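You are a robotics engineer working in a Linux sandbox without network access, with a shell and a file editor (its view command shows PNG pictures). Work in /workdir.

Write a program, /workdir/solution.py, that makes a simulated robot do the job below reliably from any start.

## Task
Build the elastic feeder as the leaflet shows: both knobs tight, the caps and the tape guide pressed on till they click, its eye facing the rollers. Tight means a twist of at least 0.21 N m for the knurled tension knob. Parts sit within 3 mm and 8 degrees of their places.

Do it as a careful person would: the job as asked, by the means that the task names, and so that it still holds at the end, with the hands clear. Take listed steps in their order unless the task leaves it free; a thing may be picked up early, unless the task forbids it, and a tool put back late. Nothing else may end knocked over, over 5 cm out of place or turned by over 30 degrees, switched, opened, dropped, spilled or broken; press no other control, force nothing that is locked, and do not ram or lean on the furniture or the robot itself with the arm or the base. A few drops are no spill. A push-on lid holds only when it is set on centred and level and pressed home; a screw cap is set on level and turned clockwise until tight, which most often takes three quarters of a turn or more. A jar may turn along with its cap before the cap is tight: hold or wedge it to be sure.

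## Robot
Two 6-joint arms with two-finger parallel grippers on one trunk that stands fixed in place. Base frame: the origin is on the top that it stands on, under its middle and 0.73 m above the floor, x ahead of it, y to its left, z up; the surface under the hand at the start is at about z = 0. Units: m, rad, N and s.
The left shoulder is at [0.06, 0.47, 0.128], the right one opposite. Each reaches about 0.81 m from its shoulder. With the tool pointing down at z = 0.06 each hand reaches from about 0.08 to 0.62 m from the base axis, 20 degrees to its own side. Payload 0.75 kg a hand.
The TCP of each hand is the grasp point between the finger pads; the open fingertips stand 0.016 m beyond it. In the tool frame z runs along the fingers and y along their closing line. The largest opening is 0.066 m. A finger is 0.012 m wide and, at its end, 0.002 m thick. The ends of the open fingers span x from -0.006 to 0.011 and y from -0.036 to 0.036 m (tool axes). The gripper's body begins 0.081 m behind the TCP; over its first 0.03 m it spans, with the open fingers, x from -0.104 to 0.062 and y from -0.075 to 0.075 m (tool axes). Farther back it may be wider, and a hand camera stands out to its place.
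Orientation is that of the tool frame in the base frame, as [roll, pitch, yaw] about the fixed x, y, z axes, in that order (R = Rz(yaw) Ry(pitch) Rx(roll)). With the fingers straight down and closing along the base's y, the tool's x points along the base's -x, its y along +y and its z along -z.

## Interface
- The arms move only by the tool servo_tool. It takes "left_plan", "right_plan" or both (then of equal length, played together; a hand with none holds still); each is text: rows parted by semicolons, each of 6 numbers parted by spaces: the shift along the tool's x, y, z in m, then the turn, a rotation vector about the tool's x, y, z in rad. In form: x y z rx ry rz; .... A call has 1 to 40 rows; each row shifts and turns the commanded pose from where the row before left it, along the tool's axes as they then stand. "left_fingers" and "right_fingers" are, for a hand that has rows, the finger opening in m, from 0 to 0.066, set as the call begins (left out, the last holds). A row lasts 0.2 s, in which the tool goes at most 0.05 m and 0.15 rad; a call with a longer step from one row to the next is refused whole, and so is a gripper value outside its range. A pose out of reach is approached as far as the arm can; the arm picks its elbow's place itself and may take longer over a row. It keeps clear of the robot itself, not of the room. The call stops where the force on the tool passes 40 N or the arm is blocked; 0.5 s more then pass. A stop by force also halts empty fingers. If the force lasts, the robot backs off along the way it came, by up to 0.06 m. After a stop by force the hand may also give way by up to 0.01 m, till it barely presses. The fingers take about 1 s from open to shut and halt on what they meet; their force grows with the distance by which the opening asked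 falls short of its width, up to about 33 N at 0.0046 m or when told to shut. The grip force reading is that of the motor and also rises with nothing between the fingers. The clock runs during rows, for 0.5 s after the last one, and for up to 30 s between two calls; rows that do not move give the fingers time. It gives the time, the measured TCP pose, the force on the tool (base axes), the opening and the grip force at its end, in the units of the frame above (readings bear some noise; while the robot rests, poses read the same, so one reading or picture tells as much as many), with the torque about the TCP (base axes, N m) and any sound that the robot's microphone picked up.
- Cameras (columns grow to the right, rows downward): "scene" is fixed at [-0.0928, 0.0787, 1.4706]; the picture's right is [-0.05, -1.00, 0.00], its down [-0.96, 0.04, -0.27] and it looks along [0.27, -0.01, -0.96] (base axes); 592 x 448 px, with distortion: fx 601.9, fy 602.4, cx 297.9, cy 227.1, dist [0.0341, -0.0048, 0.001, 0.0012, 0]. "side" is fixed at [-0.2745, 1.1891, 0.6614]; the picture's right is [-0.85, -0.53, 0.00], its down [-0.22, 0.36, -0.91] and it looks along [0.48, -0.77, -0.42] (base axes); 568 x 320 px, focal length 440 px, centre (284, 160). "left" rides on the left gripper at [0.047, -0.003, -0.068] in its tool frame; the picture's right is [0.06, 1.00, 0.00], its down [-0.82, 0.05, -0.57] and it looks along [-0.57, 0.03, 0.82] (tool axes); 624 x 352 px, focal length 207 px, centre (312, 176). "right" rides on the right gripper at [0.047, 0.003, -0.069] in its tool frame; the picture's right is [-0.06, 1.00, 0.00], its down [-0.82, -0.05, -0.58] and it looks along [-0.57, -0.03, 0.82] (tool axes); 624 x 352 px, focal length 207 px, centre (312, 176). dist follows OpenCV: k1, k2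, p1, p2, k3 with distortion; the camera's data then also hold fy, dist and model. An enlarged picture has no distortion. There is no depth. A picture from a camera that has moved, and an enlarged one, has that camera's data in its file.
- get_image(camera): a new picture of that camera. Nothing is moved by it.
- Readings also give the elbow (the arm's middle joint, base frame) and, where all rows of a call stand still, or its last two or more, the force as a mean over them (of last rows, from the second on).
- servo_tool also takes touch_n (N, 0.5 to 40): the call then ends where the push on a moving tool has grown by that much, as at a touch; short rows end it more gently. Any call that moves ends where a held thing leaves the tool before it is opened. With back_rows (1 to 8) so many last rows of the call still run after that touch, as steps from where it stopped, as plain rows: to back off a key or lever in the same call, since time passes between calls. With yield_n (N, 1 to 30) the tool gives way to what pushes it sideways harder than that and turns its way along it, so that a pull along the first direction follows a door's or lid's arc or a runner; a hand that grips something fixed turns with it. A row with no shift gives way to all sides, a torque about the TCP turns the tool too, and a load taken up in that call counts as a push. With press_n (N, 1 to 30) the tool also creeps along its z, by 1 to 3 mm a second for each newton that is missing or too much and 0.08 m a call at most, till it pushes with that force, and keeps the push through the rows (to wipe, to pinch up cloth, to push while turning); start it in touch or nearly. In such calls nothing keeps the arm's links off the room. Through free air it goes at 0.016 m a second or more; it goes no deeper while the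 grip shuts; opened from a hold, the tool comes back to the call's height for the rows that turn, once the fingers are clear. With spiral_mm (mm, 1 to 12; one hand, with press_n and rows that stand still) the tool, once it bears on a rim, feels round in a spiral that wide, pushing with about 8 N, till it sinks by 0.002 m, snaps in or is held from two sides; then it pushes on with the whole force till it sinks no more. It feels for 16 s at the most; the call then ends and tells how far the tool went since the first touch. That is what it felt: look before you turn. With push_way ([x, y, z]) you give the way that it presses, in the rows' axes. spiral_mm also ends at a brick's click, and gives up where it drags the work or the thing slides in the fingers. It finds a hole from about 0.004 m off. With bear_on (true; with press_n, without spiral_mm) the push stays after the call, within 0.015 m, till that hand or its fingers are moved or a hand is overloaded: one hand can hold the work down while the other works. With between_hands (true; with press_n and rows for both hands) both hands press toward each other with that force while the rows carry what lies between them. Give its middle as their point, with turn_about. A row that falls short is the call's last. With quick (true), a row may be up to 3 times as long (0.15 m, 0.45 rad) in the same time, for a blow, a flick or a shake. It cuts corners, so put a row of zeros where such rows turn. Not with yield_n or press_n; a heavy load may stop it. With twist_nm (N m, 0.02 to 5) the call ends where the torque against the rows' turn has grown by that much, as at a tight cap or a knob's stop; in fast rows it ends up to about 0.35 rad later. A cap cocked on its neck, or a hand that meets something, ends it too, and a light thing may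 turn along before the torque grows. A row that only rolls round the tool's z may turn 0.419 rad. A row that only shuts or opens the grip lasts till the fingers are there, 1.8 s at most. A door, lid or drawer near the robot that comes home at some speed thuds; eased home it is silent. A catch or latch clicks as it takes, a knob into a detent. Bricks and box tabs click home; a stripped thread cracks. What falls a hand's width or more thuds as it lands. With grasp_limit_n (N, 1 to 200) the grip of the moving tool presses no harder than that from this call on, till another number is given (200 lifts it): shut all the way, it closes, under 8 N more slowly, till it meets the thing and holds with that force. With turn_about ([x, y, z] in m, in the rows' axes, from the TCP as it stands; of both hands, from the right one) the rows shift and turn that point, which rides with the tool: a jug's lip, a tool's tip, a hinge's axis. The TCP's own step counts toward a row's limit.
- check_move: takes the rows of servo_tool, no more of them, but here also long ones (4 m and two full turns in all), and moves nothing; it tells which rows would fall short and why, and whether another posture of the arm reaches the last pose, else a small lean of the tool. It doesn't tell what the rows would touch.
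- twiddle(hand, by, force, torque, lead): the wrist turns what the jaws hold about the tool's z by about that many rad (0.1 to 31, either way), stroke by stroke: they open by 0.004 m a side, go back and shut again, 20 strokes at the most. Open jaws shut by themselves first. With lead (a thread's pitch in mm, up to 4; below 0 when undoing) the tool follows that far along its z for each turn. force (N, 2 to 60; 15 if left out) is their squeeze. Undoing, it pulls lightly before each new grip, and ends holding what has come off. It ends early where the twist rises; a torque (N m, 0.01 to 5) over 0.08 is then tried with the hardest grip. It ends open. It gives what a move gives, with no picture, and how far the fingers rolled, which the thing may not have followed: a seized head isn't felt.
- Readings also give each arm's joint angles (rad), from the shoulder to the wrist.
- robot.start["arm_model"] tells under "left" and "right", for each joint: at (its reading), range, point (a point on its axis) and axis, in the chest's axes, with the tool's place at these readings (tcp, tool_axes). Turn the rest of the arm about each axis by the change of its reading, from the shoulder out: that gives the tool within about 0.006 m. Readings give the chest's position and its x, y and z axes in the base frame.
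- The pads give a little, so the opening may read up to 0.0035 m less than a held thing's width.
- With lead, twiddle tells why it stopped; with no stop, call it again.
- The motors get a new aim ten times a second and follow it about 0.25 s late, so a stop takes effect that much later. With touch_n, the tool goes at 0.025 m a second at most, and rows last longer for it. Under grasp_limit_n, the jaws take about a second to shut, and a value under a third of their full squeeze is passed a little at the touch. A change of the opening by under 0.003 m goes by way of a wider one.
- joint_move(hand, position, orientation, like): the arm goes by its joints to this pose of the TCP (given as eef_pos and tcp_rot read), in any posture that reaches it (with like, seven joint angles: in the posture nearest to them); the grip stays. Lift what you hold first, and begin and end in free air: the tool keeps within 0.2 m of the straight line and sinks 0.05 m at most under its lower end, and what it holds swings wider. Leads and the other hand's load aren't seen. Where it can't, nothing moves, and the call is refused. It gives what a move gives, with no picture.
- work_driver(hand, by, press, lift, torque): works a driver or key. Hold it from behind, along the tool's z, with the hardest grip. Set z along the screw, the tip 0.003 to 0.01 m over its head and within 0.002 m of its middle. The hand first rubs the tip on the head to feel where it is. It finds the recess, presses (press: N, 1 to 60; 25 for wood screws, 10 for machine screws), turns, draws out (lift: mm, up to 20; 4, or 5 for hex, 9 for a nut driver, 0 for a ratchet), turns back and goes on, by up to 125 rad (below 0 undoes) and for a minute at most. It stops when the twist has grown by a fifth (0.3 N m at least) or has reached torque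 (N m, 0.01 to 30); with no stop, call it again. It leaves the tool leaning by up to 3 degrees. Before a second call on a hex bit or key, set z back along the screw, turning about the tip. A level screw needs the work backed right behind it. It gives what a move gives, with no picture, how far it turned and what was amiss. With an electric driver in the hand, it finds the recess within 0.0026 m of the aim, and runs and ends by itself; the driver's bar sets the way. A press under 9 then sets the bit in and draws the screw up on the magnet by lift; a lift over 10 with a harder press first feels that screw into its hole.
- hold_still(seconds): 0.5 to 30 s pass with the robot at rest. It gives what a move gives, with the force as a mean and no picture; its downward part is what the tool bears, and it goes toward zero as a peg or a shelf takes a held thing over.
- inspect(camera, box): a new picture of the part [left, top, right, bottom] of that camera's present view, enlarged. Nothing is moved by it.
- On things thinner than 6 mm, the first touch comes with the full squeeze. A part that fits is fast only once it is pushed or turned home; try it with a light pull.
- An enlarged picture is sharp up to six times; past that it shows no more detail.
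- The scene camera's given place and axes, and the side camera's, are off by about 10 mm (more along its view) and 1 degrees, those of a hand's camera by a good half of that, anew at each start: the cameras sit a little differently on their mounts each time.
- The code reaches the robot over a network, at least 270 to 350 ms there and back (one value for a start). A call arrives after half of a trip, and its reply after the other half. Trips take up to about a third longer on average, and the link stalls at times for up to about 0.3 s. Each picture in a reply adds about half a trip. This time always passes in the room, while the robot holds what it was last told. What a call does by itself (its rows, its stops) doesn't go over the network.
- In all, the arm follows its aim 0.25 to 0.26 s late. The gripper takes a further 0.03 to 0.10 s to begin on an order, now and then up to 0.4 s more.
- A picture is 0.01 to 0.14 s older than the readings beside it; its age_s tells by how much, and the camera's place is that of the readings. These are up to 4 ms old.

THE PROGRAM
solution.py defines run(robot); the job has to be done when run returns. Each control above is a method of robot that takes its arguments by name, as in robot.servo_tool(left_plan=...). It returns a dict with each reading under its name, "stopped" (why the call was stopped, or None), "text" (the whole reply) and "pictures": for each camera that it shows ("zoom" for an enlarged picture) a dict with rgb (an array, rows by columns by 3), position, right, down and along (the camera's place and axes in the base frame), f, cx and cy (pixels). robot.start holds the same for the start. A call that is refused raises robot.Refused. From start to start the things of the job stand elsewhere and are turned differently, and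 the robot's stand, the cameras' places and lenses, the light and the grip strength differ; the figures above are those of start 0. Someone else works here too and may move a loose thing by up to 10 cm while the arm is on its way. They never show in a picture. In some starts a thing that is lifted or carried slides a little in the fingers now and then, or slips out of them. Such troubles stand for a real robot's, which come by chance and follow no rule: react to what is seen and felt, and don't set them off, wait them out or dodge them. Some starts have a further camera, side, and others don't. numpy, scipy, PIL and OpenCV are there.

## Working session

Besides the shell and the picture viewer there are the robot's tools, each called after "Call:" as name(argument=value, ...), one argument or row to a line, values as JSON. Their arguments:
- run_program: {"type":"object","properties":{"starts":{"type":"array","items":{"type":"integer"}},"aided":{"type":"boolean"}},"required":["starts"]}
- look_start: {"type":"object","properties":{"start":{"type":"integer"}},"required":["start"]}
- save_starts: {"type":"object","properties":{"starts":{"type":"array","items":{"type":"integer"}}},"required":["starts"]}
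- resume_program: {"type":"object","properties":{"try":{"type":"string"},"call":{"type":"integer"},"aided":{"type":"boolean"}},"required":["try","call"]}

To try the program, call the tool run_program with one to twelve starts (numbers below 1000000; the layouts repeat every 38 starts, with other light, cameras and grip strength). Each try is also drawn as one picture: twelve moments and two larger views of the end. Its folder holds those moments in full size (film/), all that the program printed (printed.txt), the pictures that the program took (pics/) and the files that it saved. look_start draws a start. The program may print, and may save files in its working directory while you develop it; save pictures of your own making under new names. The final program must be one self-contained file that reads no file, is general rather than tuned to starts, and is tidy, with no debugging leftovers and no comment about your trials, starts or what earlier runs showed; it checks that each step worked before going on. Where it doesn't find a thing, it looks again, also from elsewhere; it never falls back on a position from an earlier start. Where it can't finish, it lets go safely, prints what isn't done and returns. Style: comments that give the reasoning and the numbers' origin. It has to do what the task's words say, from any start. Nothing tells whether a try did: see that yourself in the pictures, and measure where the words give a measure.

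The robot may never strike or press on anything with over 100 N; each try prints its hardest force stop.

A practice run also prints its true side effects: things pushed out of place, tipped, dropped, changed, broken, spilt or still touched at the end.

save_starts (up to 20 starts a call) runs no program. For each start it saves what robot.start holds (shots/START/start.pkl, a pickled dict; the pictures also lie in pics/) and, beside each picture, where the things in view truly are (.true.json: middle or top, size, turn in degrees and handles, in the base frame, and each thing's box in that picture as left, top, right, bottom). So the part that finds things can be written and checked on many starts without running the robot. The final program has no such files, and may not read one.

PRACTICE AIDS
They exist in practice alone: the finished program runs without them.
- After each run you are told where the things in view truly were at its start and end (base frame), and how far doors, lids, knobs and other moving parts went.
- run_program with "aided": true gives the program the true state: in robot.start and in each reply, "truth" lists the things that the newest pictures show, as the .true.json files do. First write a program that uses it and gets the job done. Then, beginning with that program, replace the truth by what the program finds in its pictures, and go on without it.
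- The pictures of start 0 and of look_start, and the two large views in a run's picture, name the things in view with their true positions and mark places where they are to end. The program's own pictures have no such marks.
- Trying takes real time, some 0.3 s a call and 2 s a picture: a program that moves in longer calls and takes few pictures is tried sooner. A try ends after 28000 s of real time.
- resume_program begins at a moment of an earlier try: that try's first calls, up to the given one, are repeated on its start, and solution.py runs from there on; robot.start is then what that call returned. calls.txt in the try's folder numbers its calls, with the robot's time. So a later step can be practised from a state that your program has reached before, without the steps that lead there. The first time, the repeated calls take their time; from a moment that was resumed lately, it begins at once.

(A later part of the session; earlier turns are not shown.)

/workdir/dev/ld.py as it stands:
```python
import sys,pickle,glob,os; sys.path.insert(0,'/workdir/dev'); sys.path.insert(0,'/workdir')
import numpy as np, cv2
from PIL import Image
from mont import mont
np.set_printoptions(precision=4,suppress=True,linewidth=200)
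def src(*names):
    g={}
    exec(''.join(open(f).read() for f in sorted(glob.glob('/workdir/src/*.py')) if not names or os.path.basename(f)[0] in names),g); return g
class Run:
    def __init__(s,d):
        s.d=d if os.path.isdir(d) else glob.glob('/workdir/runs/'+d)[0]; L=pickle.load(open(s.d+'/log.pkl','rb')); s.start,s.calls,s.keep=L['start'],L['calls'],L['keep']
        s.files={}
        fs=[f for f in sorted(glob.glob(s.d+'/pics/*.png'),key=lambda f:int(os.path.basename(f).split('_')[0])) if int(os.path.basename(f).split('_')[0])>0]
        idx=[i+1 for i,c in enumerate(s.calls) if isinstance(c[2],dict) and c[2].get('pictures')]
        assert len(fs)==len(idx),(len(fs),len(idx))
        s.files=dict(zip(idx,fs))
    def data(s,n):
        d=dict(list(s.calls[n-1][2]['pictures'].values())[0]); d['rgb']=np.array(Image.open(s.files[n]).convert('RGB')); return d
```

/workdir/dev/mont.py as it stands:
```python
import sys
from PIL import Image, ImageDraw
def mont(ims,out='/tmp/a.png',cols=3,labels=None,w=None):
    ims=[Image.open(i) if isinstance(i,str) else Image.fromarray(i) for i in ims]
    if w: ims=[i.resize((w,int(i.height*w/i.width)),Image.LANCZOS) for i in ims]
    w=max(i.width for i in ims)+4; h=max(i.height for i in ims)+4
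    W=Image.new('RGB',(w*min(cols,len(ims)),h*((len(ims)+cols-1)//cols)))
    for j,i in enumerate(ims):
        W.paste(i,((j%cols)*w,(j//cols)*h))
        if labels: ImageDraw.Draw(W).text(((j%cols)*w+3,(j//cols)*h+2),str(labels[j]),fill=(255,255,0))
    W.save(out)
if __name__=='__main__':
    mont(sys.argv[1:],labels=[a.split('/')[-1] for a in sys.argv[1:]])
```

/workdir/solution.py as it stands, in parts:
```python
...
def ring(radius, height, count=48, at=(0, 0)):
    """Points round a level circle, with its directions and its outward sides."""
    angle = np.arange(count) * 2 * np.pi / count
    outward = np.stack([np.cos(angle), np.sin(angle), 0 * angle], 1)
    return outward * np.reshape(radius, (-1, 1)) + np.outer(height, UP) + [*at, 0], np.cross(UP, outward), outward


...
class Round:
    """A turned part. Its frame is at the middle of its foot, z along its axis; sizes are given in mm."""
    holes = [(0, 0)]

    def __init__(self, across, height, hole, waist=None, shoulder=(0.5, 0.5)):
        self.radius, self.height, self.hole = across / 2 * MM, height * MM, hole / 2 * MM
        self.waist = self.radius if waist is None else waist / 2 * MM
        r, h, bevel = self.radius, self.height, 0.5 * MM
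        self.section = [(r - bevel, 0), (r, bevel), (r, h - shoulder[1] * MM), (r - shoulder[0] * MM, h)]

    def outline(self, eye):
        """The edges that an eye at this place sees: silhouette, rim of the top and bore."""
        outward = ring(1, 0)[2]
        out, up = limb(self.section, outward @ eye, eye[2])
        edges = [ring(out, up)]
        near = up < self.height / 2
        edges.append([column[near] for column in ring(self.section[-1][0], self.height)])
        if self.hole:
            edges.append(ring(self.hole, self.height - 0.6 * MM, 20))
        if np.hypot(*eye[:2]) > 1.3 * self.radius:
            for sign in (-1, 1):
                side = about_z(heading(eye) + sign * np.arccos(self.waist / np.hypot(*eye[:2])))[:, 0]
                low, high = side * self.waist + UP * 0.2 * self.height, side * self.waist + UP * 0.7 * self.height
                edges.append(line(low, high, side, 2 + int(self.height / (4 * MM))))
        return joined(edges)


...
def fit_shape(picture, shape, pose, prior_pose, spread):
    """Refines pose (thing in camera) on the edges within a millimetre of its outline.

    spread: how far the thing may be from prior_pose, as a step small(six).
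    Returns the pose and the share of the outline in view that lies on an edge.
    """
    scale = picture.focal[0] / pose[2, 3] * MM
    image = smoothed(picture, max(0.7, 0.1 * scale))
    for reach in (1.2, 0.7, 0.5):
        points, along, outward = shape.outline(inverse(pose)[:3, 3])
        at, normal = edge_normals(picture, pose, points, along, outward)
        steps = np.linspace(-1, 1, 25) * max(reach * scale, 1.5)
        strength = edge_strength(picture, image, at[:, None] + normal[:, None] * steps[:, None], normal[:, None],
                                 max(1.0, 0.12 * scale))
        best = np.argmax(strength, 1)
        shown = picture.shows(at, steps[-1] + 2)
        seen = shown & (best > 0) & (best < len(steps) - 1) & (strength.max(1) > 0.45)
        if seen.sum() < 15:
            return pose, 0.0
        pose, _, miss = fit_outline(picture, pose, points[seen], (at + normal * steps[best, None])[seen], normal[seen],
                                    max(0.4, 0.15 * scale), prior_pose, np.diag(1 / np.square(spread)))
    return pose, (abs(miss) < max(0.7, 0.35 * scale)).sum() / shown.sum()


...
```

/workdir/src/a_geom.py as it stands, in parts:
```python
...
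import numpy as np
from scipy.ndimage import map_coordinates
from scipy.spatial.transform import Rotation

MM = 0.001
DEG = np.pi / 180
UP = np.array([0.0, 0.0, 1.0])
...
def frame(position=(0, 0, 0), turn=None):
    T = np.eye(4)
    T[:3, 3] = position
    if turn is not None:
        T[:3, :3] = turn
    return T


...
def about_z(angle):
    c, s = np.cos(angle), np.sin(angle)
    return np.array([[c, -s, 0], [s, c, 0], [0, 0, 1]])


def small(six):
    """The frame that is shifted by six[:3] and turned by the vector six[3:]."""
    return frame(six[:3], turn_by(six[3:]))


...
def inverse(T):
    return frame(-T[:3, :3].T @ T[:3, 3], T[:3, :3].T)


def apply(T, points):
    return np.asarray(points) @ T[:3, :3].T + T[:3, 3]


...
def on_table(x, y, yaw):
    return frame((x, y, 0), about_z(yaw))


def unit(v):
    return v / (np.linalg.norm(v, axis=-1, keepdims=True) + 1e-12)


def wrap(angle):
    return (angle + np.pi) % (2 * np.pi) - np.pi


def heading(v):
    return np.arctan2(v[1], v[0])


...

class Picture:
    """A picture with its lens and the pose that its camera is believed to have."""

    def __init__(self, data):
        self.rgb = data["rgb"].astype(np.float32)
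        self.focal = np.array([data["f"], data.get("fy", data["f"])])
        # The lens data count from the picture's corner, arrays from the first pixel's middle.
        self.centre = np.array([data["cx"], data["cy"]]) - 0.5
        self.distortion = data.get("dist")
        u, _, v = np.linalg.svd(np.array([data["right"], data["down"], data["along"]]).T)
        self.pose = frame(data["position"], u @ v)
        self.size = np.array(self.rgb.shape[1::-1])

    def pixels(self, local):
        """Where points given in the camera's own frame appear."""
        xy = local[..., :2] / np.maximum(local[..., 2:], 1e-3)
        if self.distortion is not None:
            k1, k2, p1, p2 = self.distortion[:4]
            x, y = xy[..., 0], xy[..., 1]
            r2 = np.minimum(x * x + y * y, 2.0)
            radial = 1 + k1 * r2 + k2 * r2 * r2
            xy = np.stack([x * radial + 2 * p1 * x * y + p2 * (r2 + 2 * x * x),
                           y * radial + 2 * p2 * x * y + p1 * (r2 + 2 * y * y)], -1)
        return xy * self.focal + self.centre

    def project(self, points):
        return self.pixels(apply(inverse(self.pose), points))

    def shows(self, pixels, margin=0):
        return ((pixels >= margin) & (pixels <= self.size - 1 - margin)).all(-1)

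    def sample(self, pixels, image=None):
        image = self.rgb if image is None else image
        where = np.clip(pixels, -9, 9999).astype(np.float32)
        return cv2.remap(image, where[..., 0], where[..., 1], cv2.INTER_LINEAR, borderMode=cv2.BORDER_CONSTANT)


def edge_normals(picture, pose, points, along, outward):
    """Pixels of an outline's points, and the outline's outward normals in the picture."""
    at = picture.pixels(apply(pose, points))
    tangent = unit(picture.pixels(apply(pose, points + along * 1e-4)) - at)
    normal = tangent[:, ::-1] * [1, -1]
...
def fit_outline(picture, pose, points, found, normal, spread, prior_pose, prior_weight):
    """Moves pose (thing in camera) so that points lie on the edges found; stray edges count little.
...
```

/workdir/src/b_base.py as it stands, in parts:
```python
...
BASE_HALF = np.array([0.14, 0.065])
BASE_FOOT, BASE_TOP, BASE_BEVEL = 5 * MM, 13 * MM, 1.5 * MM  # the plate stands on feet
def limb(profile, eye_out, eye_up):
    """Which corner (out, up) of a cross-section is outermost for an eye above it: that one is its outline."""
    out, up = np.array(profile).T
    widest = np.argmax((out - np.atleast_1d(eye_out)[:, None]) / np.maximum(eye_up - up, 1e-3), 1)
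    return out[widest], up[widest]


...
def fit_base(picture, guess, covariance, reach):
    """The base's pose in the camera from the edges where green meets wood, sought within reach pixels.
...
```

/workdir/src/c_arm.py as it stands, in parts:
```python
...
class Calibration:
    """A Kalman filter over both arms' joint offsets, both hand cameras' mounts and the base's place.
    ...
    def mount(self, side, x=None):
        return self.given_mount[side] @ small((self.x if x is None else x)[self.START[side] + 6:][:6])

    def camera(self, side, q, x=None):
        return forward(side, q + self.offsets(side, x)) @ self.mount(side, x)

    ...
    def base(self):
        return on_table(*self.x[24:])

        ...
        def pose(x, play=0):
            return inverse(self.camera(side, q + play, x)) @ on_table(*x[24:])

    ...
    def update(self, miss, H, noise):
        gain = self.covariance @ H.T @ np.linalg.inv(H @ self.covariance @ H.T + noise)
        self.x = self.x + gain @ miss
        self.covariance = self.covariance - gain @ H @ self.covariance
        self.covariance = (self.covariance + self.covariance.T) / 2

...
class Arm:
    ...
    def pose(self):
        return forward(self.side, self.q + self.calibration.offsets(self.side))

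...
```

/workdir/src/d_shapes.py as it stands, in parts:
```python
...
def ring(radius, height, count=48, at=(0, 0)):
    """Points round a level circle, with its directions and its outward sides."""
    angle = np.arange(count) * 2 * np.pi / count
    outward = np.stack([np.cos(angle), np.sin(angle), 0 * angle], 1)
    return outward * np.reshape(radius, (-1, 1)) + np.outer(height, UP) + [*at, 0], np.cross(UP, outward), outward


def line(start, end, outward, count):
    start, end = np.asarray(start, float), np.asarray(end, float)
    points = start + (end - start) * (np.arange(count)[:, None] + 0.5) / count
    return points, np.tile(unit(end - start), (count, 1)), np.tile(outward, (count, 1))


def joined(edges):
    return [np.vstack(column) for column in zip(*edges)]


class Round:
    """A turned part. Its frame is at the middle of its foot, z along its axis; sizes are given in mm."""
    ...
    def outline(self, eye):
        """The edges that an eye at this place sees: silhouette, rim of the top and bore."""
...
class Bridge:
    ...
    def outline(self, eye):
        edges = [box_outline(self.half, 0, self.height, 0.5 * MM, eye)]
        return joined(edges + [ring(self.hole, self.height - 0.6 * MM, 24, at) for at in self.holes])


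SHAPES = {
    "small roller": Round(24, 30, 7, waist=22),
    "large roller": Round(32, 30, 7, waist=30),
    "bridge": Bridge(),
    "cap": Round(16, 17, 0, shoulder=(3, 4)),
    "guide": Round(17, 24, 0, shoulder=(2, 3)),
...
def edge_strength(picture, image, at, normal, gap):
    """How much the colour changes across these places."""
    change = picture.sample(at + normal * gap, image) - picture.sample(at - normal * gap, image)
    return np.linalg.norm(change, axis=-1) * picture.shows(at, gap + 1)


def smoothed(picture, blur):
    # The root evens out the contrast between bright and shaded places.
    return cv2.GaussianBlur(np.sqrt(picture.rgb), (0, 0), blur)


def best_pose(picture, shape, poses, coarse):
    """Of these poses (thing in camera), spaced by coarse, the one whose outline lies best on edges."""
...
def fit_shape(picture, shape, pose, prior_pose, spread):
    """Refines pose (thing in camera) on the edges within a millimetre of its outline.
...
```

View /tmp/a.png

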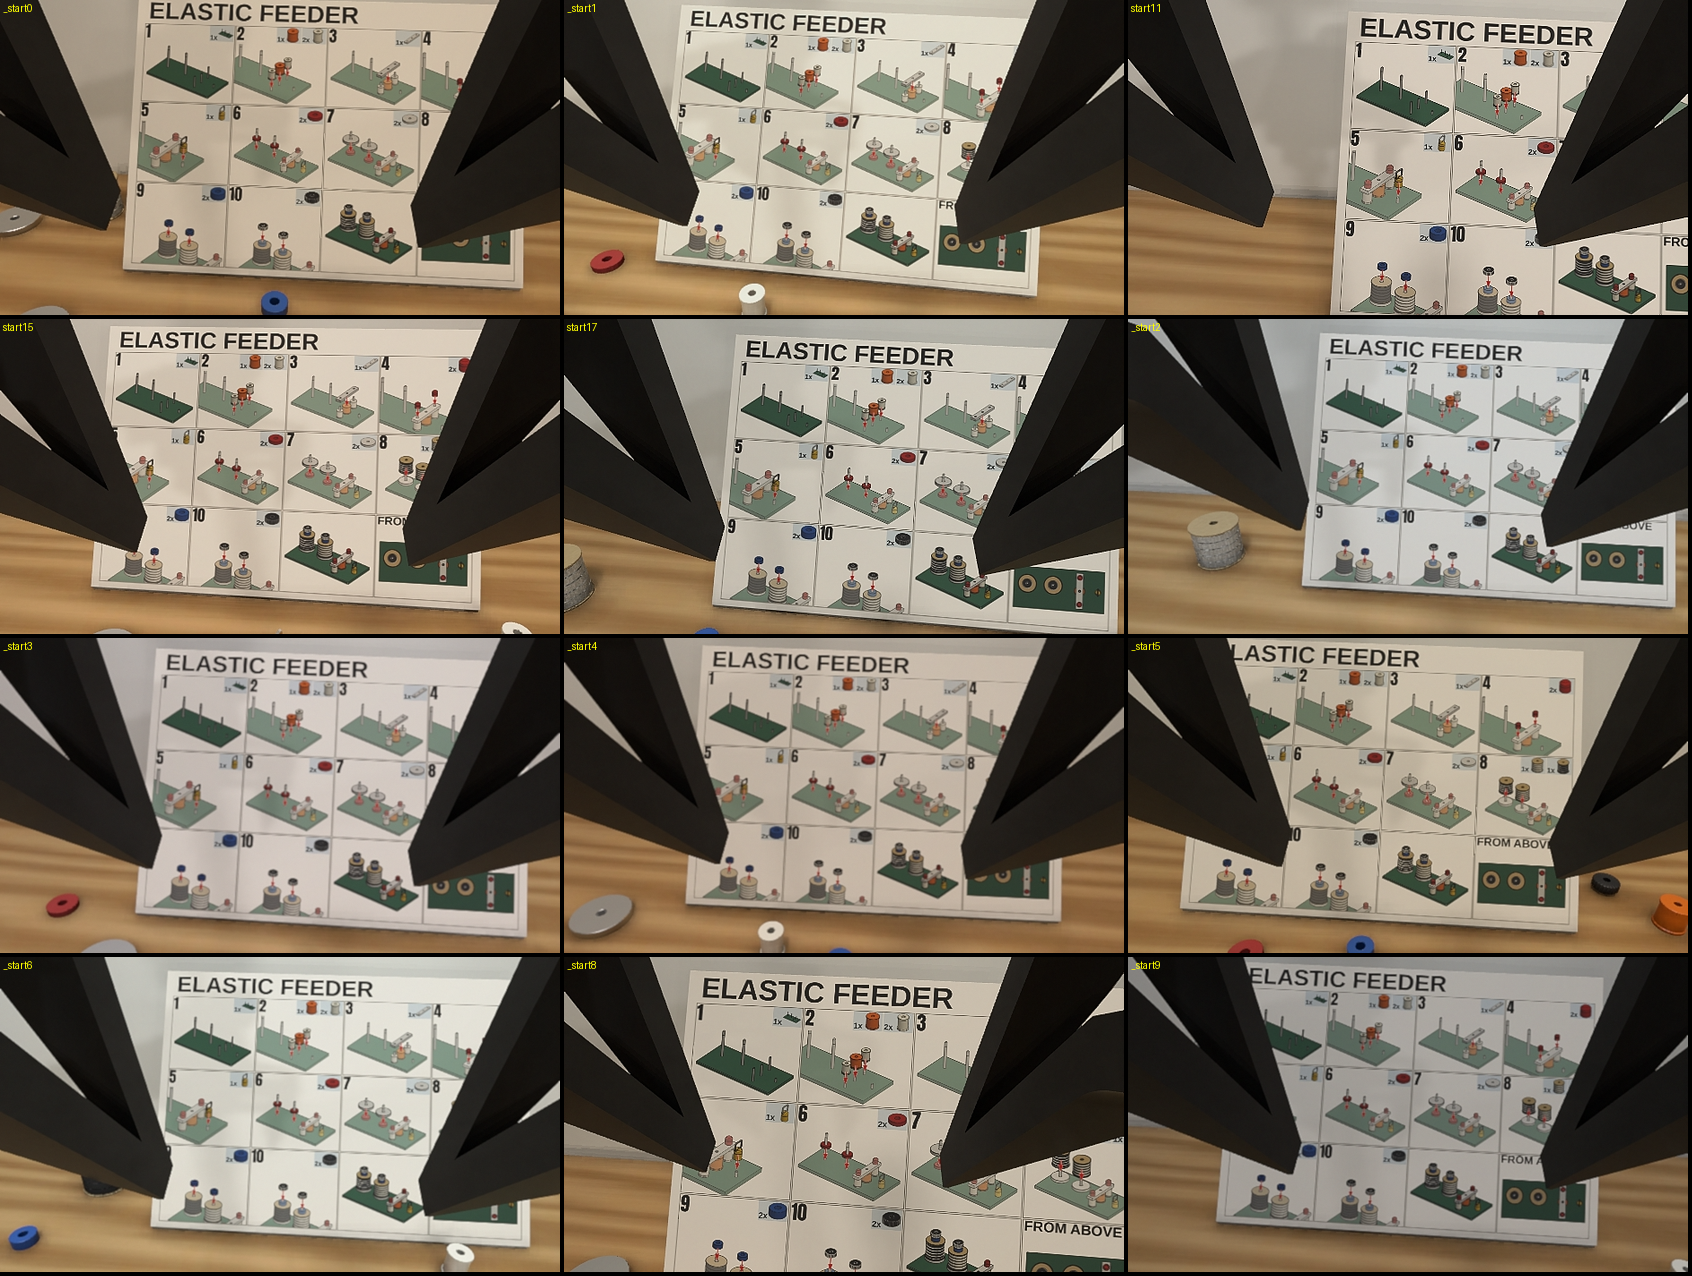

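```bash
cd /workdir && cat > dev/sv.py <<'E'
from ld import *
G=src(); globals().update(G)
NAME={'spool plate':'plate','white elastic spool':'white spool','black elastic spool':'black spool','spool collar':'collar','brake pad':'pad','knurled tension knob':'knob','pin cap':'cap','roller bridge':'bridge'}
def load(d):
    r=Run(d); cal=Calibration(); cal.x,cal.covariance,cal.given_mount=r.keep['cal']; T={}
    for c in [r.start]+[c[2] for c in r.calls if isinstance(c[2],dict)]:
        for t in c.get('truth') or []: T[(t['name'],*t['centre'])]=t
    T=list(T.values()); b=[t for t in T if t['name']=='feeder base'][0]; X=cal.base@inverse(on_table(*b['centre'][:2],b['yaw']*DEG))
    parts=[(NAME.get(t['name'],t['name']),X@on_table(*t['centre'][:2],t['yaw']*DEG)) for t in T if t['name']!='feeder base']
    pics=[]
    for z in r.keep['z']:
        p=Picture(r.data(z[1])); p.tag=z[0]; p.n=z[1]
        if len(z)>2: p.pose=cal.camera(z[2],z[3]); p.side=z[2]; p.tool=p.pose@inverse(cal.mount(z[2]))
        pics.append(p)
    return r,cal,parts,pics
RUNS=sorted(glob.glob('/workdir/runs/012_*'))
E
cat > /tmp/m.py <<'E'
import sys; sys.path.insert(0,'/workdir/dev')
from sv import *
import collections
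S=collections.defaultdict(list)
for d in RUNS:
    r,cal,parts,pics=load(d); sc=pics[0]
    g=inverse(sc.pose)@cal.base; f=fit_base(sc,g,np.diag([.03,.03,.03,.02,.02,.02])**2,30)
    fix=cal.base@inverse(f[0])@inverse(sc.pose); 
    print(d[-7:],[k for k,_ in parts if k not in SHAPES],len(parts),((fix@sc.pose-sc.pose)[:3,3]*1e3).round(),end=' ')
    for p in pics:
        if p.tag not in('tile','hand'): continue
        if p.tag=='tile': p.pose=fix@p.pose
        src_=sc.rgb if p.tag=='tile' else p.rgb
        L=np.log(src_.reshape(-1,3)+5); w=(L[:,0]-L[:,2]>.45)&(L[:,0]-L[:,1]>.08)&(L[:,1]-L[:,2]>.2)&(L[:,1]>3.8); wood=np.median(L[w],0); S['wood',p.tag].append([wood[0]-wood[1],wood[2]-wood[1],wood[1]])
        def col(P): v=np.median(np.log(p.sample(p.project(P)[None])[0]+5),0)-wood; return [v[0]-v[1],v[2]-v[1],v[1]]
        for k,T in parts:
            if k not in SHAPES: continue
            sh=SHAPES[k]; at=p.project(T[:3,3]); loc=inverse(p.pose)@T
            if not p.shows(at,40) or loc[2,3]<.05 or p.tag=='hand' and (at[1]>150 or loc[2,3]>.4): continue
            s=np.arange(-8,8.1,1)*MM; q=best_pose(p,sh,np.array([loc@frame((a,b,0)) for a in s for b in s]),MM); q,fit=fit_shape(p,sh,q,q,[.01,.01,.001,.003,.003,.05])
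            if fit<.45: continue
            W=p.pose@q; S[k,p.tag].append(col(apply(W,ring((sh.radius+sh.hole)/2 if k!='cap' else .003,sh.height,16)[0])))
            if 'spool' in k:
                e=apply(inverse(W),p.pose[:3,3]); u=unit(e*[1,1,0])
                if np.hypot(*e[:2])/e[2]>.25: S[k+' side',p.tag].append(col(apply(W,[u*sh.waist+UP*h for h in np.linspace(.012,.03,8)])))
        if p.shows(p.project(cal.base[:3,3]),20): S['base',p.tag].append(col(apply(cal.base,ring(.03,.013,16)[0])))
print()
for k in sorted(S):
    v=np.array(S[k]); print('%-17s %-4s %3d'%(*k,len(v)),*['[%5.2f %5.2f %5.2f]'%tuple(np.percentile(v[:,i],[3,50,97])) for i in range(3)])
E
python /tmp/m.py
```

```text
_start0 [] 15 [-13.  -5.  17.] _start1 [] 15 [-2. -4.  0.] start11 [] 15 [-19.  16.   2.] start15 [] 15 [ -2. -18.  -9.] start17 [] 15 [-7. 34. -9.] _start2 [] 15 [ -0. -25.  -1.] _start3 [] 15 [  9.   3. -20.] _start4 [] 15 [-10.   9.  12.] _start5 [] 15 [-2.  5. -2.] _start6 [] 15 [-0. -6. 20.] _start8 [] 15 [-2.  0.  4.] _start9 [] 15 [11. 17.  8.] 
base              hand 116 [-0.63 -0.54 -0.46] [ 0.19  0.21  0.26] [-0.30 -0.12 -0.02]
base              tile  20 [-0.50 -0.47 -0.37] [ 0.20  0.22  0.26] [-0.12 -0.04  0.14]
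black spool       hand  11 [-0.10 -0.10 -0.08] [ 0.09  0.10  0.13] [ 0.01  0.16  0.21]
black spool       tile  13 [-0.10 -0.09 -0.08] [ 0.05  0.09  0.10] [ 0.01  0.16  0.22]
black spool side  hand   9 [-0.21 -0.17 -0.13] [ 0.26  0.33  0.35] [-1.70 -1.45 -1.23]
black spool side  tile  12 [-0.20 -0.18 -0.15] [ 0.23  0.31  0.35] [-1.73 -1.35 -1.29]
bridge            hand  21 [-0.26 -0.22 -0.20] [ 0.32  0.35  0.40] [-0.07  0.29  0.69]
bridge            tile  16 [-0.28 -0.21 -0.20] [ 0.31  0.33  0.40] [ 0.14  0.45  0.63]
cap               hand  43 [ 0.33  0.90  1.02] [ 0.10  0.23  0.35] [-0.94 -0.82 -0.05]
cap               tile  18 [ 0.36  0.70  0.91] [ 0.26  0.28  0.32] [-0.91 -0.56 -0.13]
collar            hand  53 [-0.71 -0.63 -0.54] [ 0.84  0.90  0.96] [-0.46 -0.31 -0.19]
collar            tile  41 [-0.65 -0.55 -0.39] [ 0.67  0.83  0.91] [-0.38 -0.25 -0.06]
knob              hand  42 [-0.25 -0.22 -0.19] [ 0.35  0.37  0.41] [-0.97 -0.85 -0.49]
knob              tile  40 [-0.23 -0.21 -0.19] [ 0.32  0.35  0.37] [-0.96 -0.68 -0.59]
large roller      hand  30 [ 0.26  0.37  0.41] [-0.70 -0.53 -0.28] [-0.27 -0.09  0.07]
large roller      tile  19 [ 0.25  0.36  0.41] [-0.58 -0.40 -0.10] [-0.21 -0.07  0.08]
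pad               hand  71 [ 0.63  0.68  0.71] [ 0.30  0.33  0.36] [-0.89 -0.67 -0.60]
pad               tile  36 [ 0.68  0.70  0.71] [ 0.29  0.31  0.34] [-0.81 -0.73 -0.67]
plate             hand  47 [-0.24 -0.22 -0.20] [ 0.32  0.35  0.39] [-0.09  0.27  0.60]
plate             tile  39 [-0.23 -0.21 -0.20] [ 0.31  0.33  0.37] [ 0.10  0.42  0.70]
small roller      hand  46 [-0.27 -0.21 -0.19] [ 0.31  0.34  0.41] [ 0.34  0.50  0.60]
small roller      tile  41 [-0.25 -0.20 -0.19] [ 0.27  0.29  0.37] [ 0.41  0.51  0.58]
white spool       hand  12 [-0.11 -0.09 -0.09] [ 0.07  0.10  0.13] [ 0.02  0.18  0.22]
white spool       tile  18 [-0.10 -0.09 -0.08] [ 0.04  0.07  0.11] [ 0.03  0.17  0.24]
white spool side  hand  11 [-0.18 -0.15 -0.11] [ 0.20  0.25  0.28] [-0.43 -0.28 -0.12]
white spool side  tile  14 [-0.17 -0.15 -0.11] [ 0.17  0.25  0.27] [-0.45 -0.24 -0.04]
wood              hand 192 [ 0.18  0.23  0.29] [-0.45 -0.39 -0.33] [ 4.77  4.97  5.15]
wood              tile  99 [ 0.19  0.21  0.29] [-0.44 -0.36 -0.30] [ 4.84  4.90  5.11]
```

```bash
cd /workdir && cat > /tmp/m.py <<'E'
import sys; sys.path.insert(0,'/workdir/dev')
from ld import *
from scipy.optimize import minimize
G=src(); globals().update(G)
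r=Run('006_start0'); cal=Calibration(); cal.x,cal.covariance,cal.given_mount=r.keep['cal']
sh=Round(18,24,0,shoulder=(2,3)); V=[]
for z in r.keep['z']:
    if z[0]=='part' and z[4]['name']=='guide':
        pic=Picture(r.data(z[2])); pic.pose=cal.camera(z[1],z[3]); g=inverse(pic.pose)@frame((.193,-.207,-.0035))
        s=np.arange(-6,6.1,.5)*MM; p=best_pose(pic,sh,np.array([g@frame((a,b,0)) for a in s for b in s]),MM*.6); p,q=fit_shape(pic,sh,p,p,[.01,.01,.001,.001,.001,.001]); V.append((pic,p)); print(((pic.pose@p)[:3,3]*1e3).round(1),round(q,2))
def wire(x,p):
    yaw,w,z0,z1,rad=x; T=p@frame(turn=about_z(yaw)); eye=inverse(T)[:3,3]; E=[]; c=4*MM
    for a,b in(((0,-w+c,z1),(0,w-c,z1)),((0,-w+c,z0),(0,w-c,z0)),((0,w,z0+c),(0,w,z1-c)),((0,-w,z0+c),(0,-w,z1-c))):
        P,A,_=line(a,b,UP,8); n=unit(np.cross(A,P-eye))
        E+=[(P+n*rad*s,A,n*s) for s in(-1,1)]
    return T,joined(E)
IM=[smoothed(p,1.2) for p,_ in V]
def f(x):
    t=0
    for (pic,p),im in zip(V,IM):
        T,e=wire(x,p); at,n=edge_normals(pic,T,*e); s=edge_strength(pic,im,at[None],n[None],1.5); t+=(s/(s+1.5)).mean()
    return -t
best=sorted((f(x),tuple(x)) for x in [(y*DEG,w*MM,a*MM,b*MM,1.5*MM) for y in range(130,180,3) for w in(10,11,12,13) for a in(23,24,25,26) for b in(38,39,40,41,42,43,44)])[:3]
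sc=np.array([DEG,MM,MM,MM,MM]); o=minimize(lambda v:f(np.array(best[0][1])+v*sc),np.zeros(5),method='Nelder-Mead',options=dict(initial_simplex=np.r_[np.zeros((1,5)),np.eye(5)*.6])); x=np.array(best[0][1])+o.x*sc; print(x/sc,o.fun)
ims=[]
for pic,p in V:
    im=pic.rgb.astype(np.uint8).copy(); T,e=wire(x,p)
    for P,c in((apply(T,e[0]),(255,0,255)),(apply(p,sh.outline(inverse(p)[:3,3])[0]),(0,255,0))):
        for a in pic.pixels(P): cv2.circle(im,(int(a[0]*8),int(a[1]*8)),8,c,-1,cv2.LINE_AA,3)
    ims.append(im[:,230:530])
mont(ims,cols=5)
E
python /tmp/m.py
```

```text
[ 191.5 -203.3   -3.6] 0.74
[ 190.1 -205.6   -3.2] 0.77
[ 190.8 -204.5   -2.1] 0.71
[ 190.6 -205.1   -3.5] 0.8
[ 190.9 -205.2   -3.5] 0.83
[130.0264   9.5741  24.7358  38.9666   1.472 ] -0.8886886835098267
```

View /tmp/a.png

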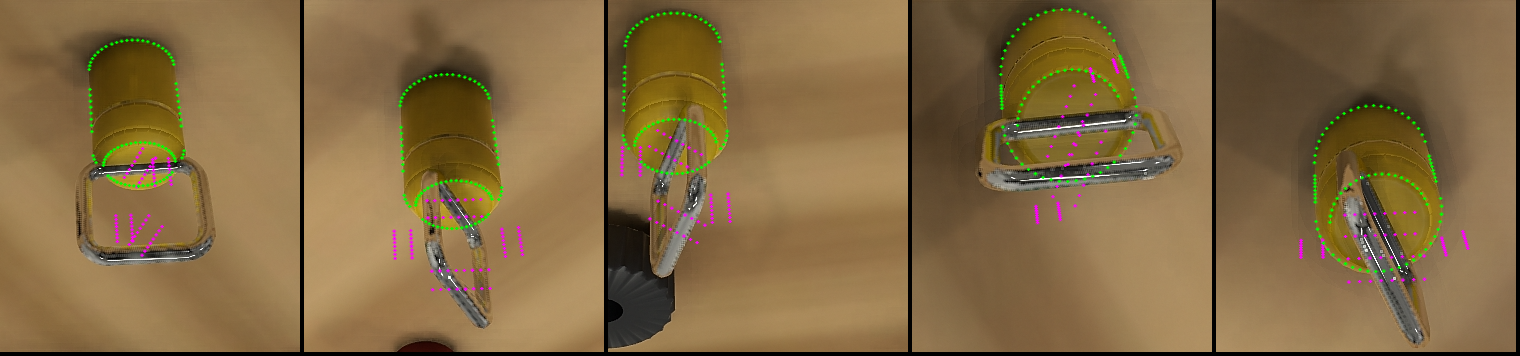

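```bash
cd /workdir && sed -i 's/range(130,180,3)/range(45,80,2)/; s/for w in(10,11,12,13)/for w in(10,10.5,11,12)/' /tmp/m.py && python /tmp/m.py | tail -1
```

```text
[66.2838 10.7712 24.7288 42.0718  1.0053] -2.536747455596924
```

View /tmp/a.png

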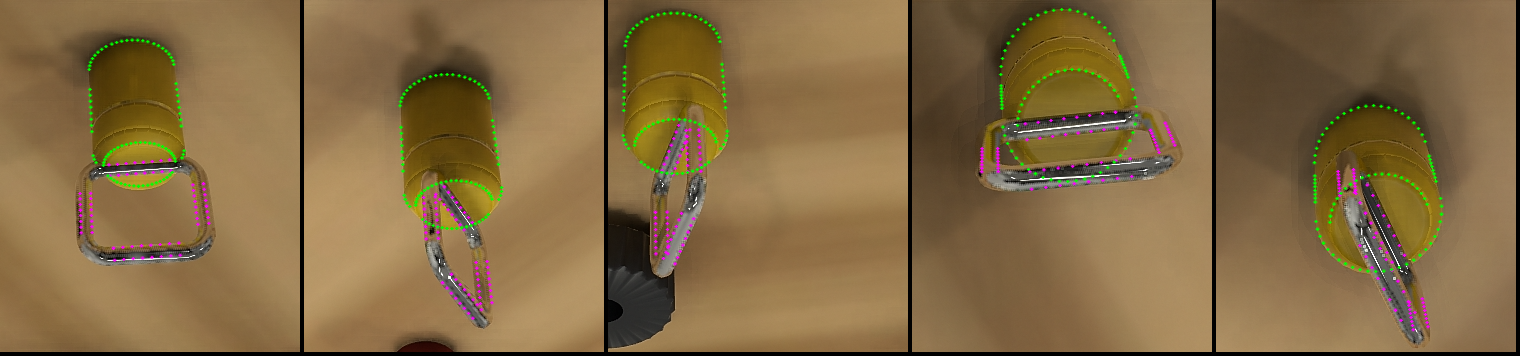

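```bash
cd /workdir && cat > src/d_shapes.py <<'E'


# ---------------------------------------------------------------- the parts' shapes

def ring(radius, height, count=48, at=(0, 0)):
    """Points round a level circle, with its directions and its outward sides."""
    angle = np.arange(count) * 2 * np.pi / count
    outward = np.stack([np.cos(angle), np.sin(angle), 0 * angle], 1)
    return outward * np.reshape(radius, (-1, 1)) + np.outer(height, UP) + [*at, 0], np.cross(UP, outward), outward


def line(start, end, outward, count):
    start, end = np.asarray(start, float), np.asarray(end, float)
    points = start + (end - start) * (np.arange(count)[:, None] + 0.5) / count
    return points, np.tile(unit(end - start), (count, 1)), np.tile(outward, (count, 1))


def joined(edges):
    return [np.vstack(column) for column in zip(*edges)]


class Round:
    """A turned part. Its frame is at the middle of its foot, z along its axis; sizes are given in mm."""
    yaws = [0.0]

    def __init__(self, colour, across, height, hole, waist=None, shoulder=(0.6, 0.6)):
        self.colour, self.radius, self.height, self.hole = colour, across / 2 * MM, height * MM, hole / 2 * MM
        self.waist = self.radius if waist is None else waist / 2 * MM
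        r, h, bevel = self.radius, self.height, 0.6 * MM
        self.section = [(r - bevel, 0), (r, bevel), (r, h - shoulder[1] * MM), (r - shoulder[0] * MM, h)]
        self.rim, self.top = self.section[-1][0], h
        self.face = joined([ring(self.hole + (self.rim - self.hole) * share, h, 12) for share in (0.35, 0.75)])[0]
        self.bores = np.array([[0, 0, h]])

    def covers(self, x, y, margin):
        return np.hypot(x, y) < self.radius + margin

    def silhouette(self, eye):
        outward = ring(1, 0)[2]
        edges = [ring(*limb(self.section, outward @ eye, eye[2]))]
        if np.hypot(*eye[:2]) > 1.3 * self.radius:
            for sign in (-1, 1):
                side = about_z(heading(eye) + sign * np.arccos(self.waist / np.hypot(*eye[:2])))[:, 0]
                low, high = side * self.waist + UP * 0.2 * self.height, side * self.waist + UP * 0.7 * self.height
                edges.append(line(low, high, side, 2 + int(self.height / (4 * MM))))
        return joined(edges)

    def outline(self, eye):
        """The edges that an eye at this place sees: the silhouette, the near rim of the top, and the bore."""
        rim = ring(self.rim, self.height)
        edges = [self.silhouette(eye), [column[rim[2] @ eye > self.radius] for column in rim]]
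        return joined(edges + ([ring(self.hole, self.height - 0.6 * MM, 20)] if self.hole else []))


class Guide(Round):
    """The tape guide: a round body and, along its y, an eye of wire."""

    def __init__(self):
        super().__init__("yellow", 18, 24, 0, shoulder=(2, 3))
        self.top = 44.5 * MM
        # The wire hides the middle of the top, so the colour is taken at the shoulder.
        self.face = ring(7.5 * MM, 22 * MM, 16)[0]

    @staticmethod
    def wire(eye):
        edges = []
        for ends in (((0, -7, 43), (0, 7, 43)), ((0, -7, 25.2), (0, 7, 25.2)), ((0, 11, 29), (0, 11, 39)), ((0, -11, 29), (0, -11, 39))):
            points, along, _ = line(*np.array(ends) * MM, UP, 10)
            side = unit(np.cross(along, points - eye))
            edges += [(points + side * sign * 1.2 * MM, along, side * sign) for sign in (-1, 1)]
        return joined(edges)


class Bridge:
    """The bar over the rollers; its holes lie along its y. Its sides mirror the table, so only its top is used."""
    colour, yaws = "metal", np.arange(0, 180, 6) * DEG
    half, height, top, hole, radius = np.array([11, 56]) * MM, 9 * MM, 9 * MM, 3.5 * MM, 11 * MM
    bores = np.array([(0, y, 9) for y in (-42, 0, 42)]) * MM
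    face = np.array([(x, y, 9) for x in (-7, 7) for y in np.linspace(-52, 52, 12)]) * MM

    def covers(self, x, y, margin):
        return (abs(x) < self.half[0] + margin) & (abs(y) < self.half[1] + margin)

    def silhouette(self, eye):
        x, y, z = *(self.half - 0.4 * MM), self.height - 0.2 * MM
        return joined([line((sign * x, 0.003 - y, z), (sign * x, y - 0.003, z), (sign, 0, 0), 28) for sign in (-1, 1)]
                      + [line((0.003 - x, sign * y, z), (x - 0.003, sign * y, z), (0, sign, 0), 10) for sign in (-1, 1)])

    def outline(self, eye):
        return joined([self.silhouette(eye)] + [ring(self.hole, self.height - 0.6 * MM, 20, bore[:2]) for bore in self.bores])


# Sizes as measured in enlarged pictures from the hands.
SHAPES = {
    "small roller": Round("white", 24, 30, 7, waist=22),
    "large roller": Round("orange", 32, 30, 7, waist=30),
    "bridge": Bridge(),
    "cap": Round("red", 16, 17, 0, shoulder=(3, 4)),
    "guide": Guide(),
    "pad": Round("red", 32, 8, 9),
    "plate": Round("metal", 58, 9, 9),
    "spool": Round("card", 55, 52, 9, waist=52),
    "collar": Round("blue", 26, 12, 9),
    "knob": Round("black", 29.4, 15, 8.8),
}


# ---------------------------------------------------------------- a shape in a picture

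def seen_at(picture, poses, points):
    """Pixels of the same points for many poses of their thing in the camera."""
    return picture.pixels(points @ poses[:, :3, :3].transpose(0, 2, 1) + poses[:, None, :3, 3])


def edge_match(picture, poses, edges, coarse):
    """For each pose, 0 to 1: how well these edges lie on changes of colour, give or take coarse."""
    points, _, outward = edges
    pixel = poses[0, 2, 3] / picture.focal[0]
    gap = max(0.6 * coarse, 1.1 * pixel)
    image = picture.smoothed(gap / pixel / 2)
    inner, outer = (seen_at(picture, poses, points + outward * sign * gap) for sign in (-1, 1))
    change = np.linalg.norm(picture.sample(outer, image) - picture.sample(inner, image), axis=-1)
    return (change / (change + 1.5) * picture.shows(inner, 1) * picture.shows(outer, 1)).mean(1)


def best_pose(picture, shape, guess, shifts, coarse):
    """Of the guess (thing in camera) with these shifts, the pose where outline and colours fit best, and its score."""
    poses = np.tile(guess, (len(shifts), 1, 1))
    poses[:, :3, 3] += shifts @ guess[:3, :3].T
    eye, colour = inverse(guess)[:3, 3], picture.likeness(shape.colour)
    points, _, outward = shape.silhouette(eye)
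    score = edge_match(picture, poses, shape.outline(eye), coarse)
    face = seen_at(picture, poses, shape.face)
    score += picture.sample(face, colour).mean(1)
    score -= picture.sample(seen_at(picture, poses, points + outward * 3.5 * MM), colour).mean(1) * (0.3 if shape.colour == "card" else 1)
    if shape.hole and shape.colour != "black":
        # A bore is darker than the top round it.
        light = picture.tint[..., 2].copy()
        dark = picture.sample(face, light).mean(1) - picture.sample(seen_at(picture, poses, shape.bores), light).mean(1)
        score -= (0.8 if shape.colour == "card" else 0.4) * np.clip(1 - dark / 0.35, 0, 1)
    return poses[np.argmax(score)], score.max() / 2


def grid(reach, step, heights=(0,)):
    steps = np.arange(-round(reach / step), round(reach / step) + 1) * step
    return np.array([(x, y, z) for x in steps for y in steps for z in heights])


def fit_shape(picture, shape, pose, prior_pose, spread):
    """Refines pose (thing in camera) on the edges within a millimetre of its outline.

    spread: how far the thing may be from prior_pose, as a step small(six).
    Returns the pose and the share of the outline in view that lies on an edge.
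    """
    scale = picture.focal[0] / pose[2, 3] * MM
    image, gap = picture.smoothed(max(0.7, 0.1 * scale)), max(1.0, 0.12 * scale)
    for reach in (1.2, 0.7, 0.5):
        points, along, outward = shape.outline(inverse(pose)[:3, 3])
        at, normal = edge_normals(picture, pose, points, along, outward)
        steps = np.linspace(-1, 1, 25) * max(reach * scale, 1.5)
        ahead, behind = (picture.sample(at[:, None] + normal[:, None] * (steps[:, None] + d), image) for d in (gap, -gap))
        strength = np.linalg.norm(ahead - behind, axis=-1)
        best = np.argmax(strength, 1)
        shown = picture.shows(at, steps[-1] + gap + 1)
        seen = shown & (best > 0) & (best < len(steps) - 1) & (strength.max(1) > 0.4)
        if seen.sum() < 15:
            return pose, 0.0
        pose, _, miss = fit_outline(picture, pose, points[seen], (at + normal * steps[best, None])[seen], normal[seen],
                                    max(0.4, 0.15 * scale), prior_pose, np.diag(1 / np.square(spread)))
    return pose, (abs(miss) < max(0.7, 0.35 * scale)).sum() / shown.sum()


def turn_to_eye(picture, pose, span):
    """The guide's pose (in the camera), turned about its axis by at most span so that its y lies along the eye."""
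    poses = np.array([pose @ frame(turn=about_z(yaw)) for yaw in np.arange(-span, span, 1.5 * DEG)])
    return poses[np.argmax([edge_match(picture, T[None], Guide.wire(inverse(T)[:3, 3]), 0.8 * MM)[0] for T in poses])]


def winding_shade(picture, pose):
    """How bright a spool's winding is (about -1.4 black, -0.25 white), or None where its flange hides it."""
    eye, shape = inverse(pose)[:3, 3], SHAPES["spool"]
    if np.hypot(*eye[:2]) < shape.radius + 0.1 * eye[2]:
        return None
    points = np.array([about_z(heading(eye) + a)[:, 0] * shape.waist + UP * z for a in (-0.2, 0, 0.2) for z in (0.014, 0.02, 0.026)])
    at = seen_at(picture, pose[None], points)
    return float(np.median(picture.sample(at, picture.tint)[..., 2])) if picture.shows(at).all() else None
E
cat > src/e_find.py <<'E'


# ---------------------------------------------------------------- finding things

# Where things may lie, as (x, y) from and to, and the cell of a view from above.
AREA, CELL = np.array([[0.0, -0.72], [0.74, 0.72]]), 2.5 * MM


def cells_shown(picture, area=AREA):
    """The grid of places on the table, within area, that covers this picture."""
    coarse = np.stack(np.meshgrid(*[np.arange(a, b + 0.01, 0.02) for a, b in area.T], [0.02]), -1).reshape(-1, 3)
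    local = apply(inverse(picture.pose), coarse)
    shown = coarse[picture.shows(picture.pixels(local), -20) & (local[:, 2] > 0.02)]
    if not len(shown):
        return None
    spans = [np.arange(a - 0.04, b + 0.04, CELL) for a, b in zip(shown.min(0)[:2], shown.max(0)[:2])]
    return np.stack(np.meshgrid(*spans, [0.0], indexing="ij"), -1)[:, :, 0]


def stands_out(layer, covers, yaws, reach):
    """For each cell: how much more of layer lies on a shape centred there than round it, and the best yaw."""
    x, y = np.mgrid[-reach:reach + 1, -reach:reach + 1] * CELL
    scores = []
    for yaw in yaws:
        u, v = x * np.cos(yaw) + y * np.sin(yaw), y * np.cos(yaw) - x * np.sin(yaw)
        inside, beside = covers(u, v, -1 * MM), covers(u, v, 8 * MM) & ~covers(u, v, 2.5 * MM)
        scores.append(cv2.filter2D(layer, -1, inside / inside.sum() - beside / beside.sum(), borderType=cv2.BORDER_CONSTANT))
    return np.max(scores, 0), np.asarray(yaws)[np.argmax(scores, 0)]


def find_base(picture):
    """The base's place (x, y, yaw), as the green oblong of its size; its direction is still open."""
    cells = cells_shown(picture)
    layer = picture.sample(picture.project(cells + UP * BASE_TOP), picture.likeness("green"))
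    score, yaw = stands_out(layer, lambda x, y, margin: (abs(x) < BASE_HALF[0] + margin) & (abs(y) < BASE_HALF[1] + margin),
                            np.arange(0, 180, 3) * DEG, 68)
    best = np.unravel_index(np.argmax(score), score.shape)
    return np.r_[cells[best][:2], yaw[best]] if score[best] > 0.45 else None


def lettering(picture, pose):
    """Above 0 if the base (pose in the camera) lies as thought, below if half a turn round: its name is at -x, -y."""
    points = np.array([(x, y, BASE_TOP / MM) for x in range(-130, -36, 2) for y in (-55, -53, -51)]) * MM
    verdict = 0
    for sign in (1, -1):
        at = seen_at(picture, pose[None], points * [sign, sign, 1])
        light = picture.sample(at, picture.tint)[0, picture.shows(at)[0], 2]
        if len(light) > 40:
            verdict += sign * (np.percentile(light, 85) - np.percentile(light, 15) - 0.15) * (np.median(light) > -0.6)
    return verdict


def find_parts(picture, kinds, level, area=AREA):
    """[(score, kind, pose)] for whatever looks like an upright part of these kinds; level(xy) is the height there."""
    cells, found = cells_shown(picture, area), []
    for kind in kinds if cells is not None else []:
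        shape = SHAPES[kind]
        at = picture.project(cells + UP * shape.height)
        layer = picture.sample(at, picture.likeness(shape.colour))
        score, yaw = stands_out(layer, shape.covers, shape.yaws, 26 if kind == "bridge" else 15)
        if kind == "spool":
            # Card is nearly the colour of the wood; the dark bore in its middle marks a spool better.
            light = picture.sample(at, picture.tint)[..., 2].copy()
            bore = cv2.blur(light, (9, 9)) - cv2.GaussianBlur(light, (0, 0), 0.8)
            score = np.minimum(bore, 1) * (cv2.blur(layer, (15, 15)) > 0.4)
        peaks = np.argwhere((score == cv2.dilate(score, np.ones((5, 5)))) & (score > 0.25))
        for i, j in sorted(peaks, key=lambda peak: -score[tuple(peak)])[:8]:
            guess = inverse(picture.pose) @ frame(cells[i, j] + UP * level(cells[i, j]), about_z(yaw[i, j]))
            pose, quality = max((best_pose(picture, shape, guess @ frame(turn=about_z(turn)), grid(10 * MM, 2 * MM), 2 * MM)
                                 for turn in (np.array([-3, 0, 3]) * DEG if kind == "bridge" else [0])), key=lambda fit: fit[1])
            pose, quality = best_pose(picture, shape, pose, grid(1.5 * MM, 0.75 * MM), 1.5 * MM)
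            found.append((quality, kind, picture.pose @ pose))
    return found
E
python - <<'E'
s=open('/workdir/src/a_geom.py').read()
s=s.replace('''class Picture:
    """A picture with its lens and the pose that its camera is believed to have."""
''','''# Colours as ranges of log(red / green), log(blue / green) and log(green), each less that of the wood in
# the same camera: that takes the light and the camera's colour cast out.
ANY = (-9, 9)
COLOURS = {"red": ((0.3, 9), (0.0, 9), ANY), "orange": ((0.17, 9), (-9, -0.1), ANY), "blue": ((-9, -0.3), (0.58, 9), ANY),
           "yellow": ((-9, 0.1), (-9, -0.35), ANY), "green": ((-9, -0.36), (0.05, 0.45), (-0.9, 9)),
           "card": ((-0.15, -0.04), (0.02, 0.18), (-0.45, 0.45)), "black": ((-0.34, -0.1), (0.2, 0.55), (-9, -0.35)),
           "metal": ((-0.34, -0.13), (0.22, 0.52), (-0.5, 9)), "white": ((-0.34, -0.13), (0.2, 0.52), (-0.4, 9))}


class Picture:
    """A picture with its lens and the pose that its camera is believed to have."""
''')
s=s.replace('''        self.size = np.array(self.rgb.shape[1::-1])
''','''        self.size = np.array(self.rgb.shape[1::-1])
        self.layers = {}

    def wood_colour(self):
        """The log colour of the table top, or None if little of it is in view."""
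        local = apply(inverse(self.pose), np.mgrid[0.06:0.6:0.008, -0.6:0.6:0.008, 0:1].reshape(3, -1).T)
        at = self.pixels(local)
        colour = np.log(self.sample(at[None])[0] + 5)[self.shows(at) & (local[:, 2] > 0.02)]
        wood = colour[(colour[:, 0] - colour[:, 2] > 0.35) & (colour[:, 0] > colour[:, 1]) & (colour[:, 1] > 3.9)]
        return np.median(wood, 0) if len(wood) > 300 else None

    def balance(self, wood):
        red, green, blue = np.moveaxis(np.log(cv2.GaussianBlur(self.rgb, (0, 0), 0.7) + 5) - wood, -1, 0)
        self.tint = np.dstack([red - green, blue - green, green]).astype(np.float32)

    def likeness(self, colour):
        """For each pixel, 0 to 1: how well it falls in the colour's ranges."""
        if colour not in self.layers:
            low, high = np.array(COLOURS[colour], np.float32).T
            inside = np.minimum(self.tint - low, high - self.tint) / np.float32([0.04, 0.05, 0.15])
            self.layers[colour] = np.clip(inside.min(-1) + 0.5, 0, 1)
        return self.layers[colour]

    def smoothed(self, blur):
        blur = round(blur * 4) / 4
        if blur not in self.layers:
            # The root evens out the contrast between bright and shaded places.
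            self.layers[blur] = cv2.GaussianBlur(np.sqrt(self.rgb), (0, 0), blur)
        return self.layers[blur]
''')
s=s.replace("from scipy.ndimage import map_coordinates\n","")
open('/workdir/src/a_geom.py','w').write(s)
E
cat > dev/a11.py <<'E'
from sv import *
import collections,time
TP=collections.defaultdict(list); FP=collections.defaultdict(list); t0=time.time()
for d in RUNS:
    r,cal,parts,pics=load(d); sc=pics[0]; wood=sc.wood_colour(); sc.balance(wood); parts=[(k.replace('white ','').replace('black ',''),T,k) for k,T in parts]
    b=find_base(sc); f=fit_base(sc,inverse(sc.pose)@on_table(*b),np.diag([.02,.02,.03,.02,.02,.05])**2,14); v=lettering(sc,f[0])
    print(d[-7:],'letter %.2f'%v,'ok' if (v>0)==(abs(wrap(b[2]-cal.x[26]))<1) else 'WRONG',end='; ')
    P=f[0] if v>0 else f[0]@frame(turn=about_z(np.pi)); fix=cal.base@inverse(P)@inverse(sc.pose)
    best=collections.defaultdict(lambda:(0,0))
    for p in pics:
        if p.tag not in('tile','hand'): continue
        if p.tag=='tile': p.pose=fix@p.pose; p.balance(wood)
        else: p.balance(p.wood_colour())
        for q,k,T in find_parts(p,SHAPES,lambda xy:0):
            e=[np.linalg.norm((T-W)[:2,3]) if kk==k else 9 for kk,W,_ in parts]; i=int(np.argmin(e))
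            if e[i]<.012: best[p.tag,i]=max(best[p.tag,i],(q,e[i]))
            elif k=='guide' or k=='cap' and min(np.linalg.norm((T-W)[:2,3]) for _,W,_ in parts)>.03 and T[0,3]<.6: TP[p.tag,k+'?'].append((round(q,2),0))
            elif min(np.linalg.norm((T-W)[:2,3]) for _,W,_ in parts)>.025: FP[p.tag,k].append((round(float(q),2),d[-7:],p.n,T[:2,3].round(2).tolist()))
    for i,(k,W,_) in enumerate(parts):
        TP['tile',k].append(best['tile',i])
        if best['tile',i][0]<.5: print('miss',k,W[:2,3].round(2),round(best['tile',i][0],2),round(best['hand',i][0],2),end='; ')
        if best['hand',i][0]: TP['hand',k].append(best['hand',i])
    print()
for k in sorted(TP):
    v=np.array(TP[k]); print(*k,len(v),np.percentile(v[:,0],[0,10,50,90]).round(2),'err',(np.percentile(v[:,1],[50,95])*1e3).round(1),'FP',sorted(FP[k])[::-1][:2])
print(time.time()-t0)
E
cd dev && python a11.py
```

```text
_start0 letter -0.08 ok; 
_start1 letter -0.04 ok; 
start11 letter -0.07 ok; 
start15 letter 0.01 WRONG; miss pad [0.18 0.32] 0 0.89; miss plate [0.44 0.25] 0 0.91; miss spool [0.44 0.47] 0 0.84; miss collar [0.33 0.35] 0 0.9; miss pad [0.42 0.15] 0 0.88; miss plate [0.22 0.4 ] 0 0.84; miss spool [0.32 0.47] 0 0.83; miss collar [0.41 0.4 ] 0 0.89; miss small roller [ 0.47 -0.12] 0 0.87; miss large roller [ 0.41 -0.1 ] 0 0.84; miss small roller [ 0.35 -0.22] 0 0.74; miss bridge [ 0.44 -0.32] 0 0.48; miss knob [ 0.32 -0.14] 0 0.71; miss knob [ 0.45 -0.2 ] 0 0.6; miss cap [0.27 0.  ] 0 0.87; 
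start17 letter -0.06 ok; Traceback (most recent call last):
  File "/workdir/dev/a11.py", line 6, in <module>
    b=find_base(sc); f=fit_base(sc,inverse(sc.pose)@on_table(*b),np.diag([.02,.02,.03,.02,.02,.05])**2,14); v=lettering(sc,f[0])
                                                    ~~~~~~~~^^^^
TypeError: on_table() argument after * must be an iterable, not NoneType
```

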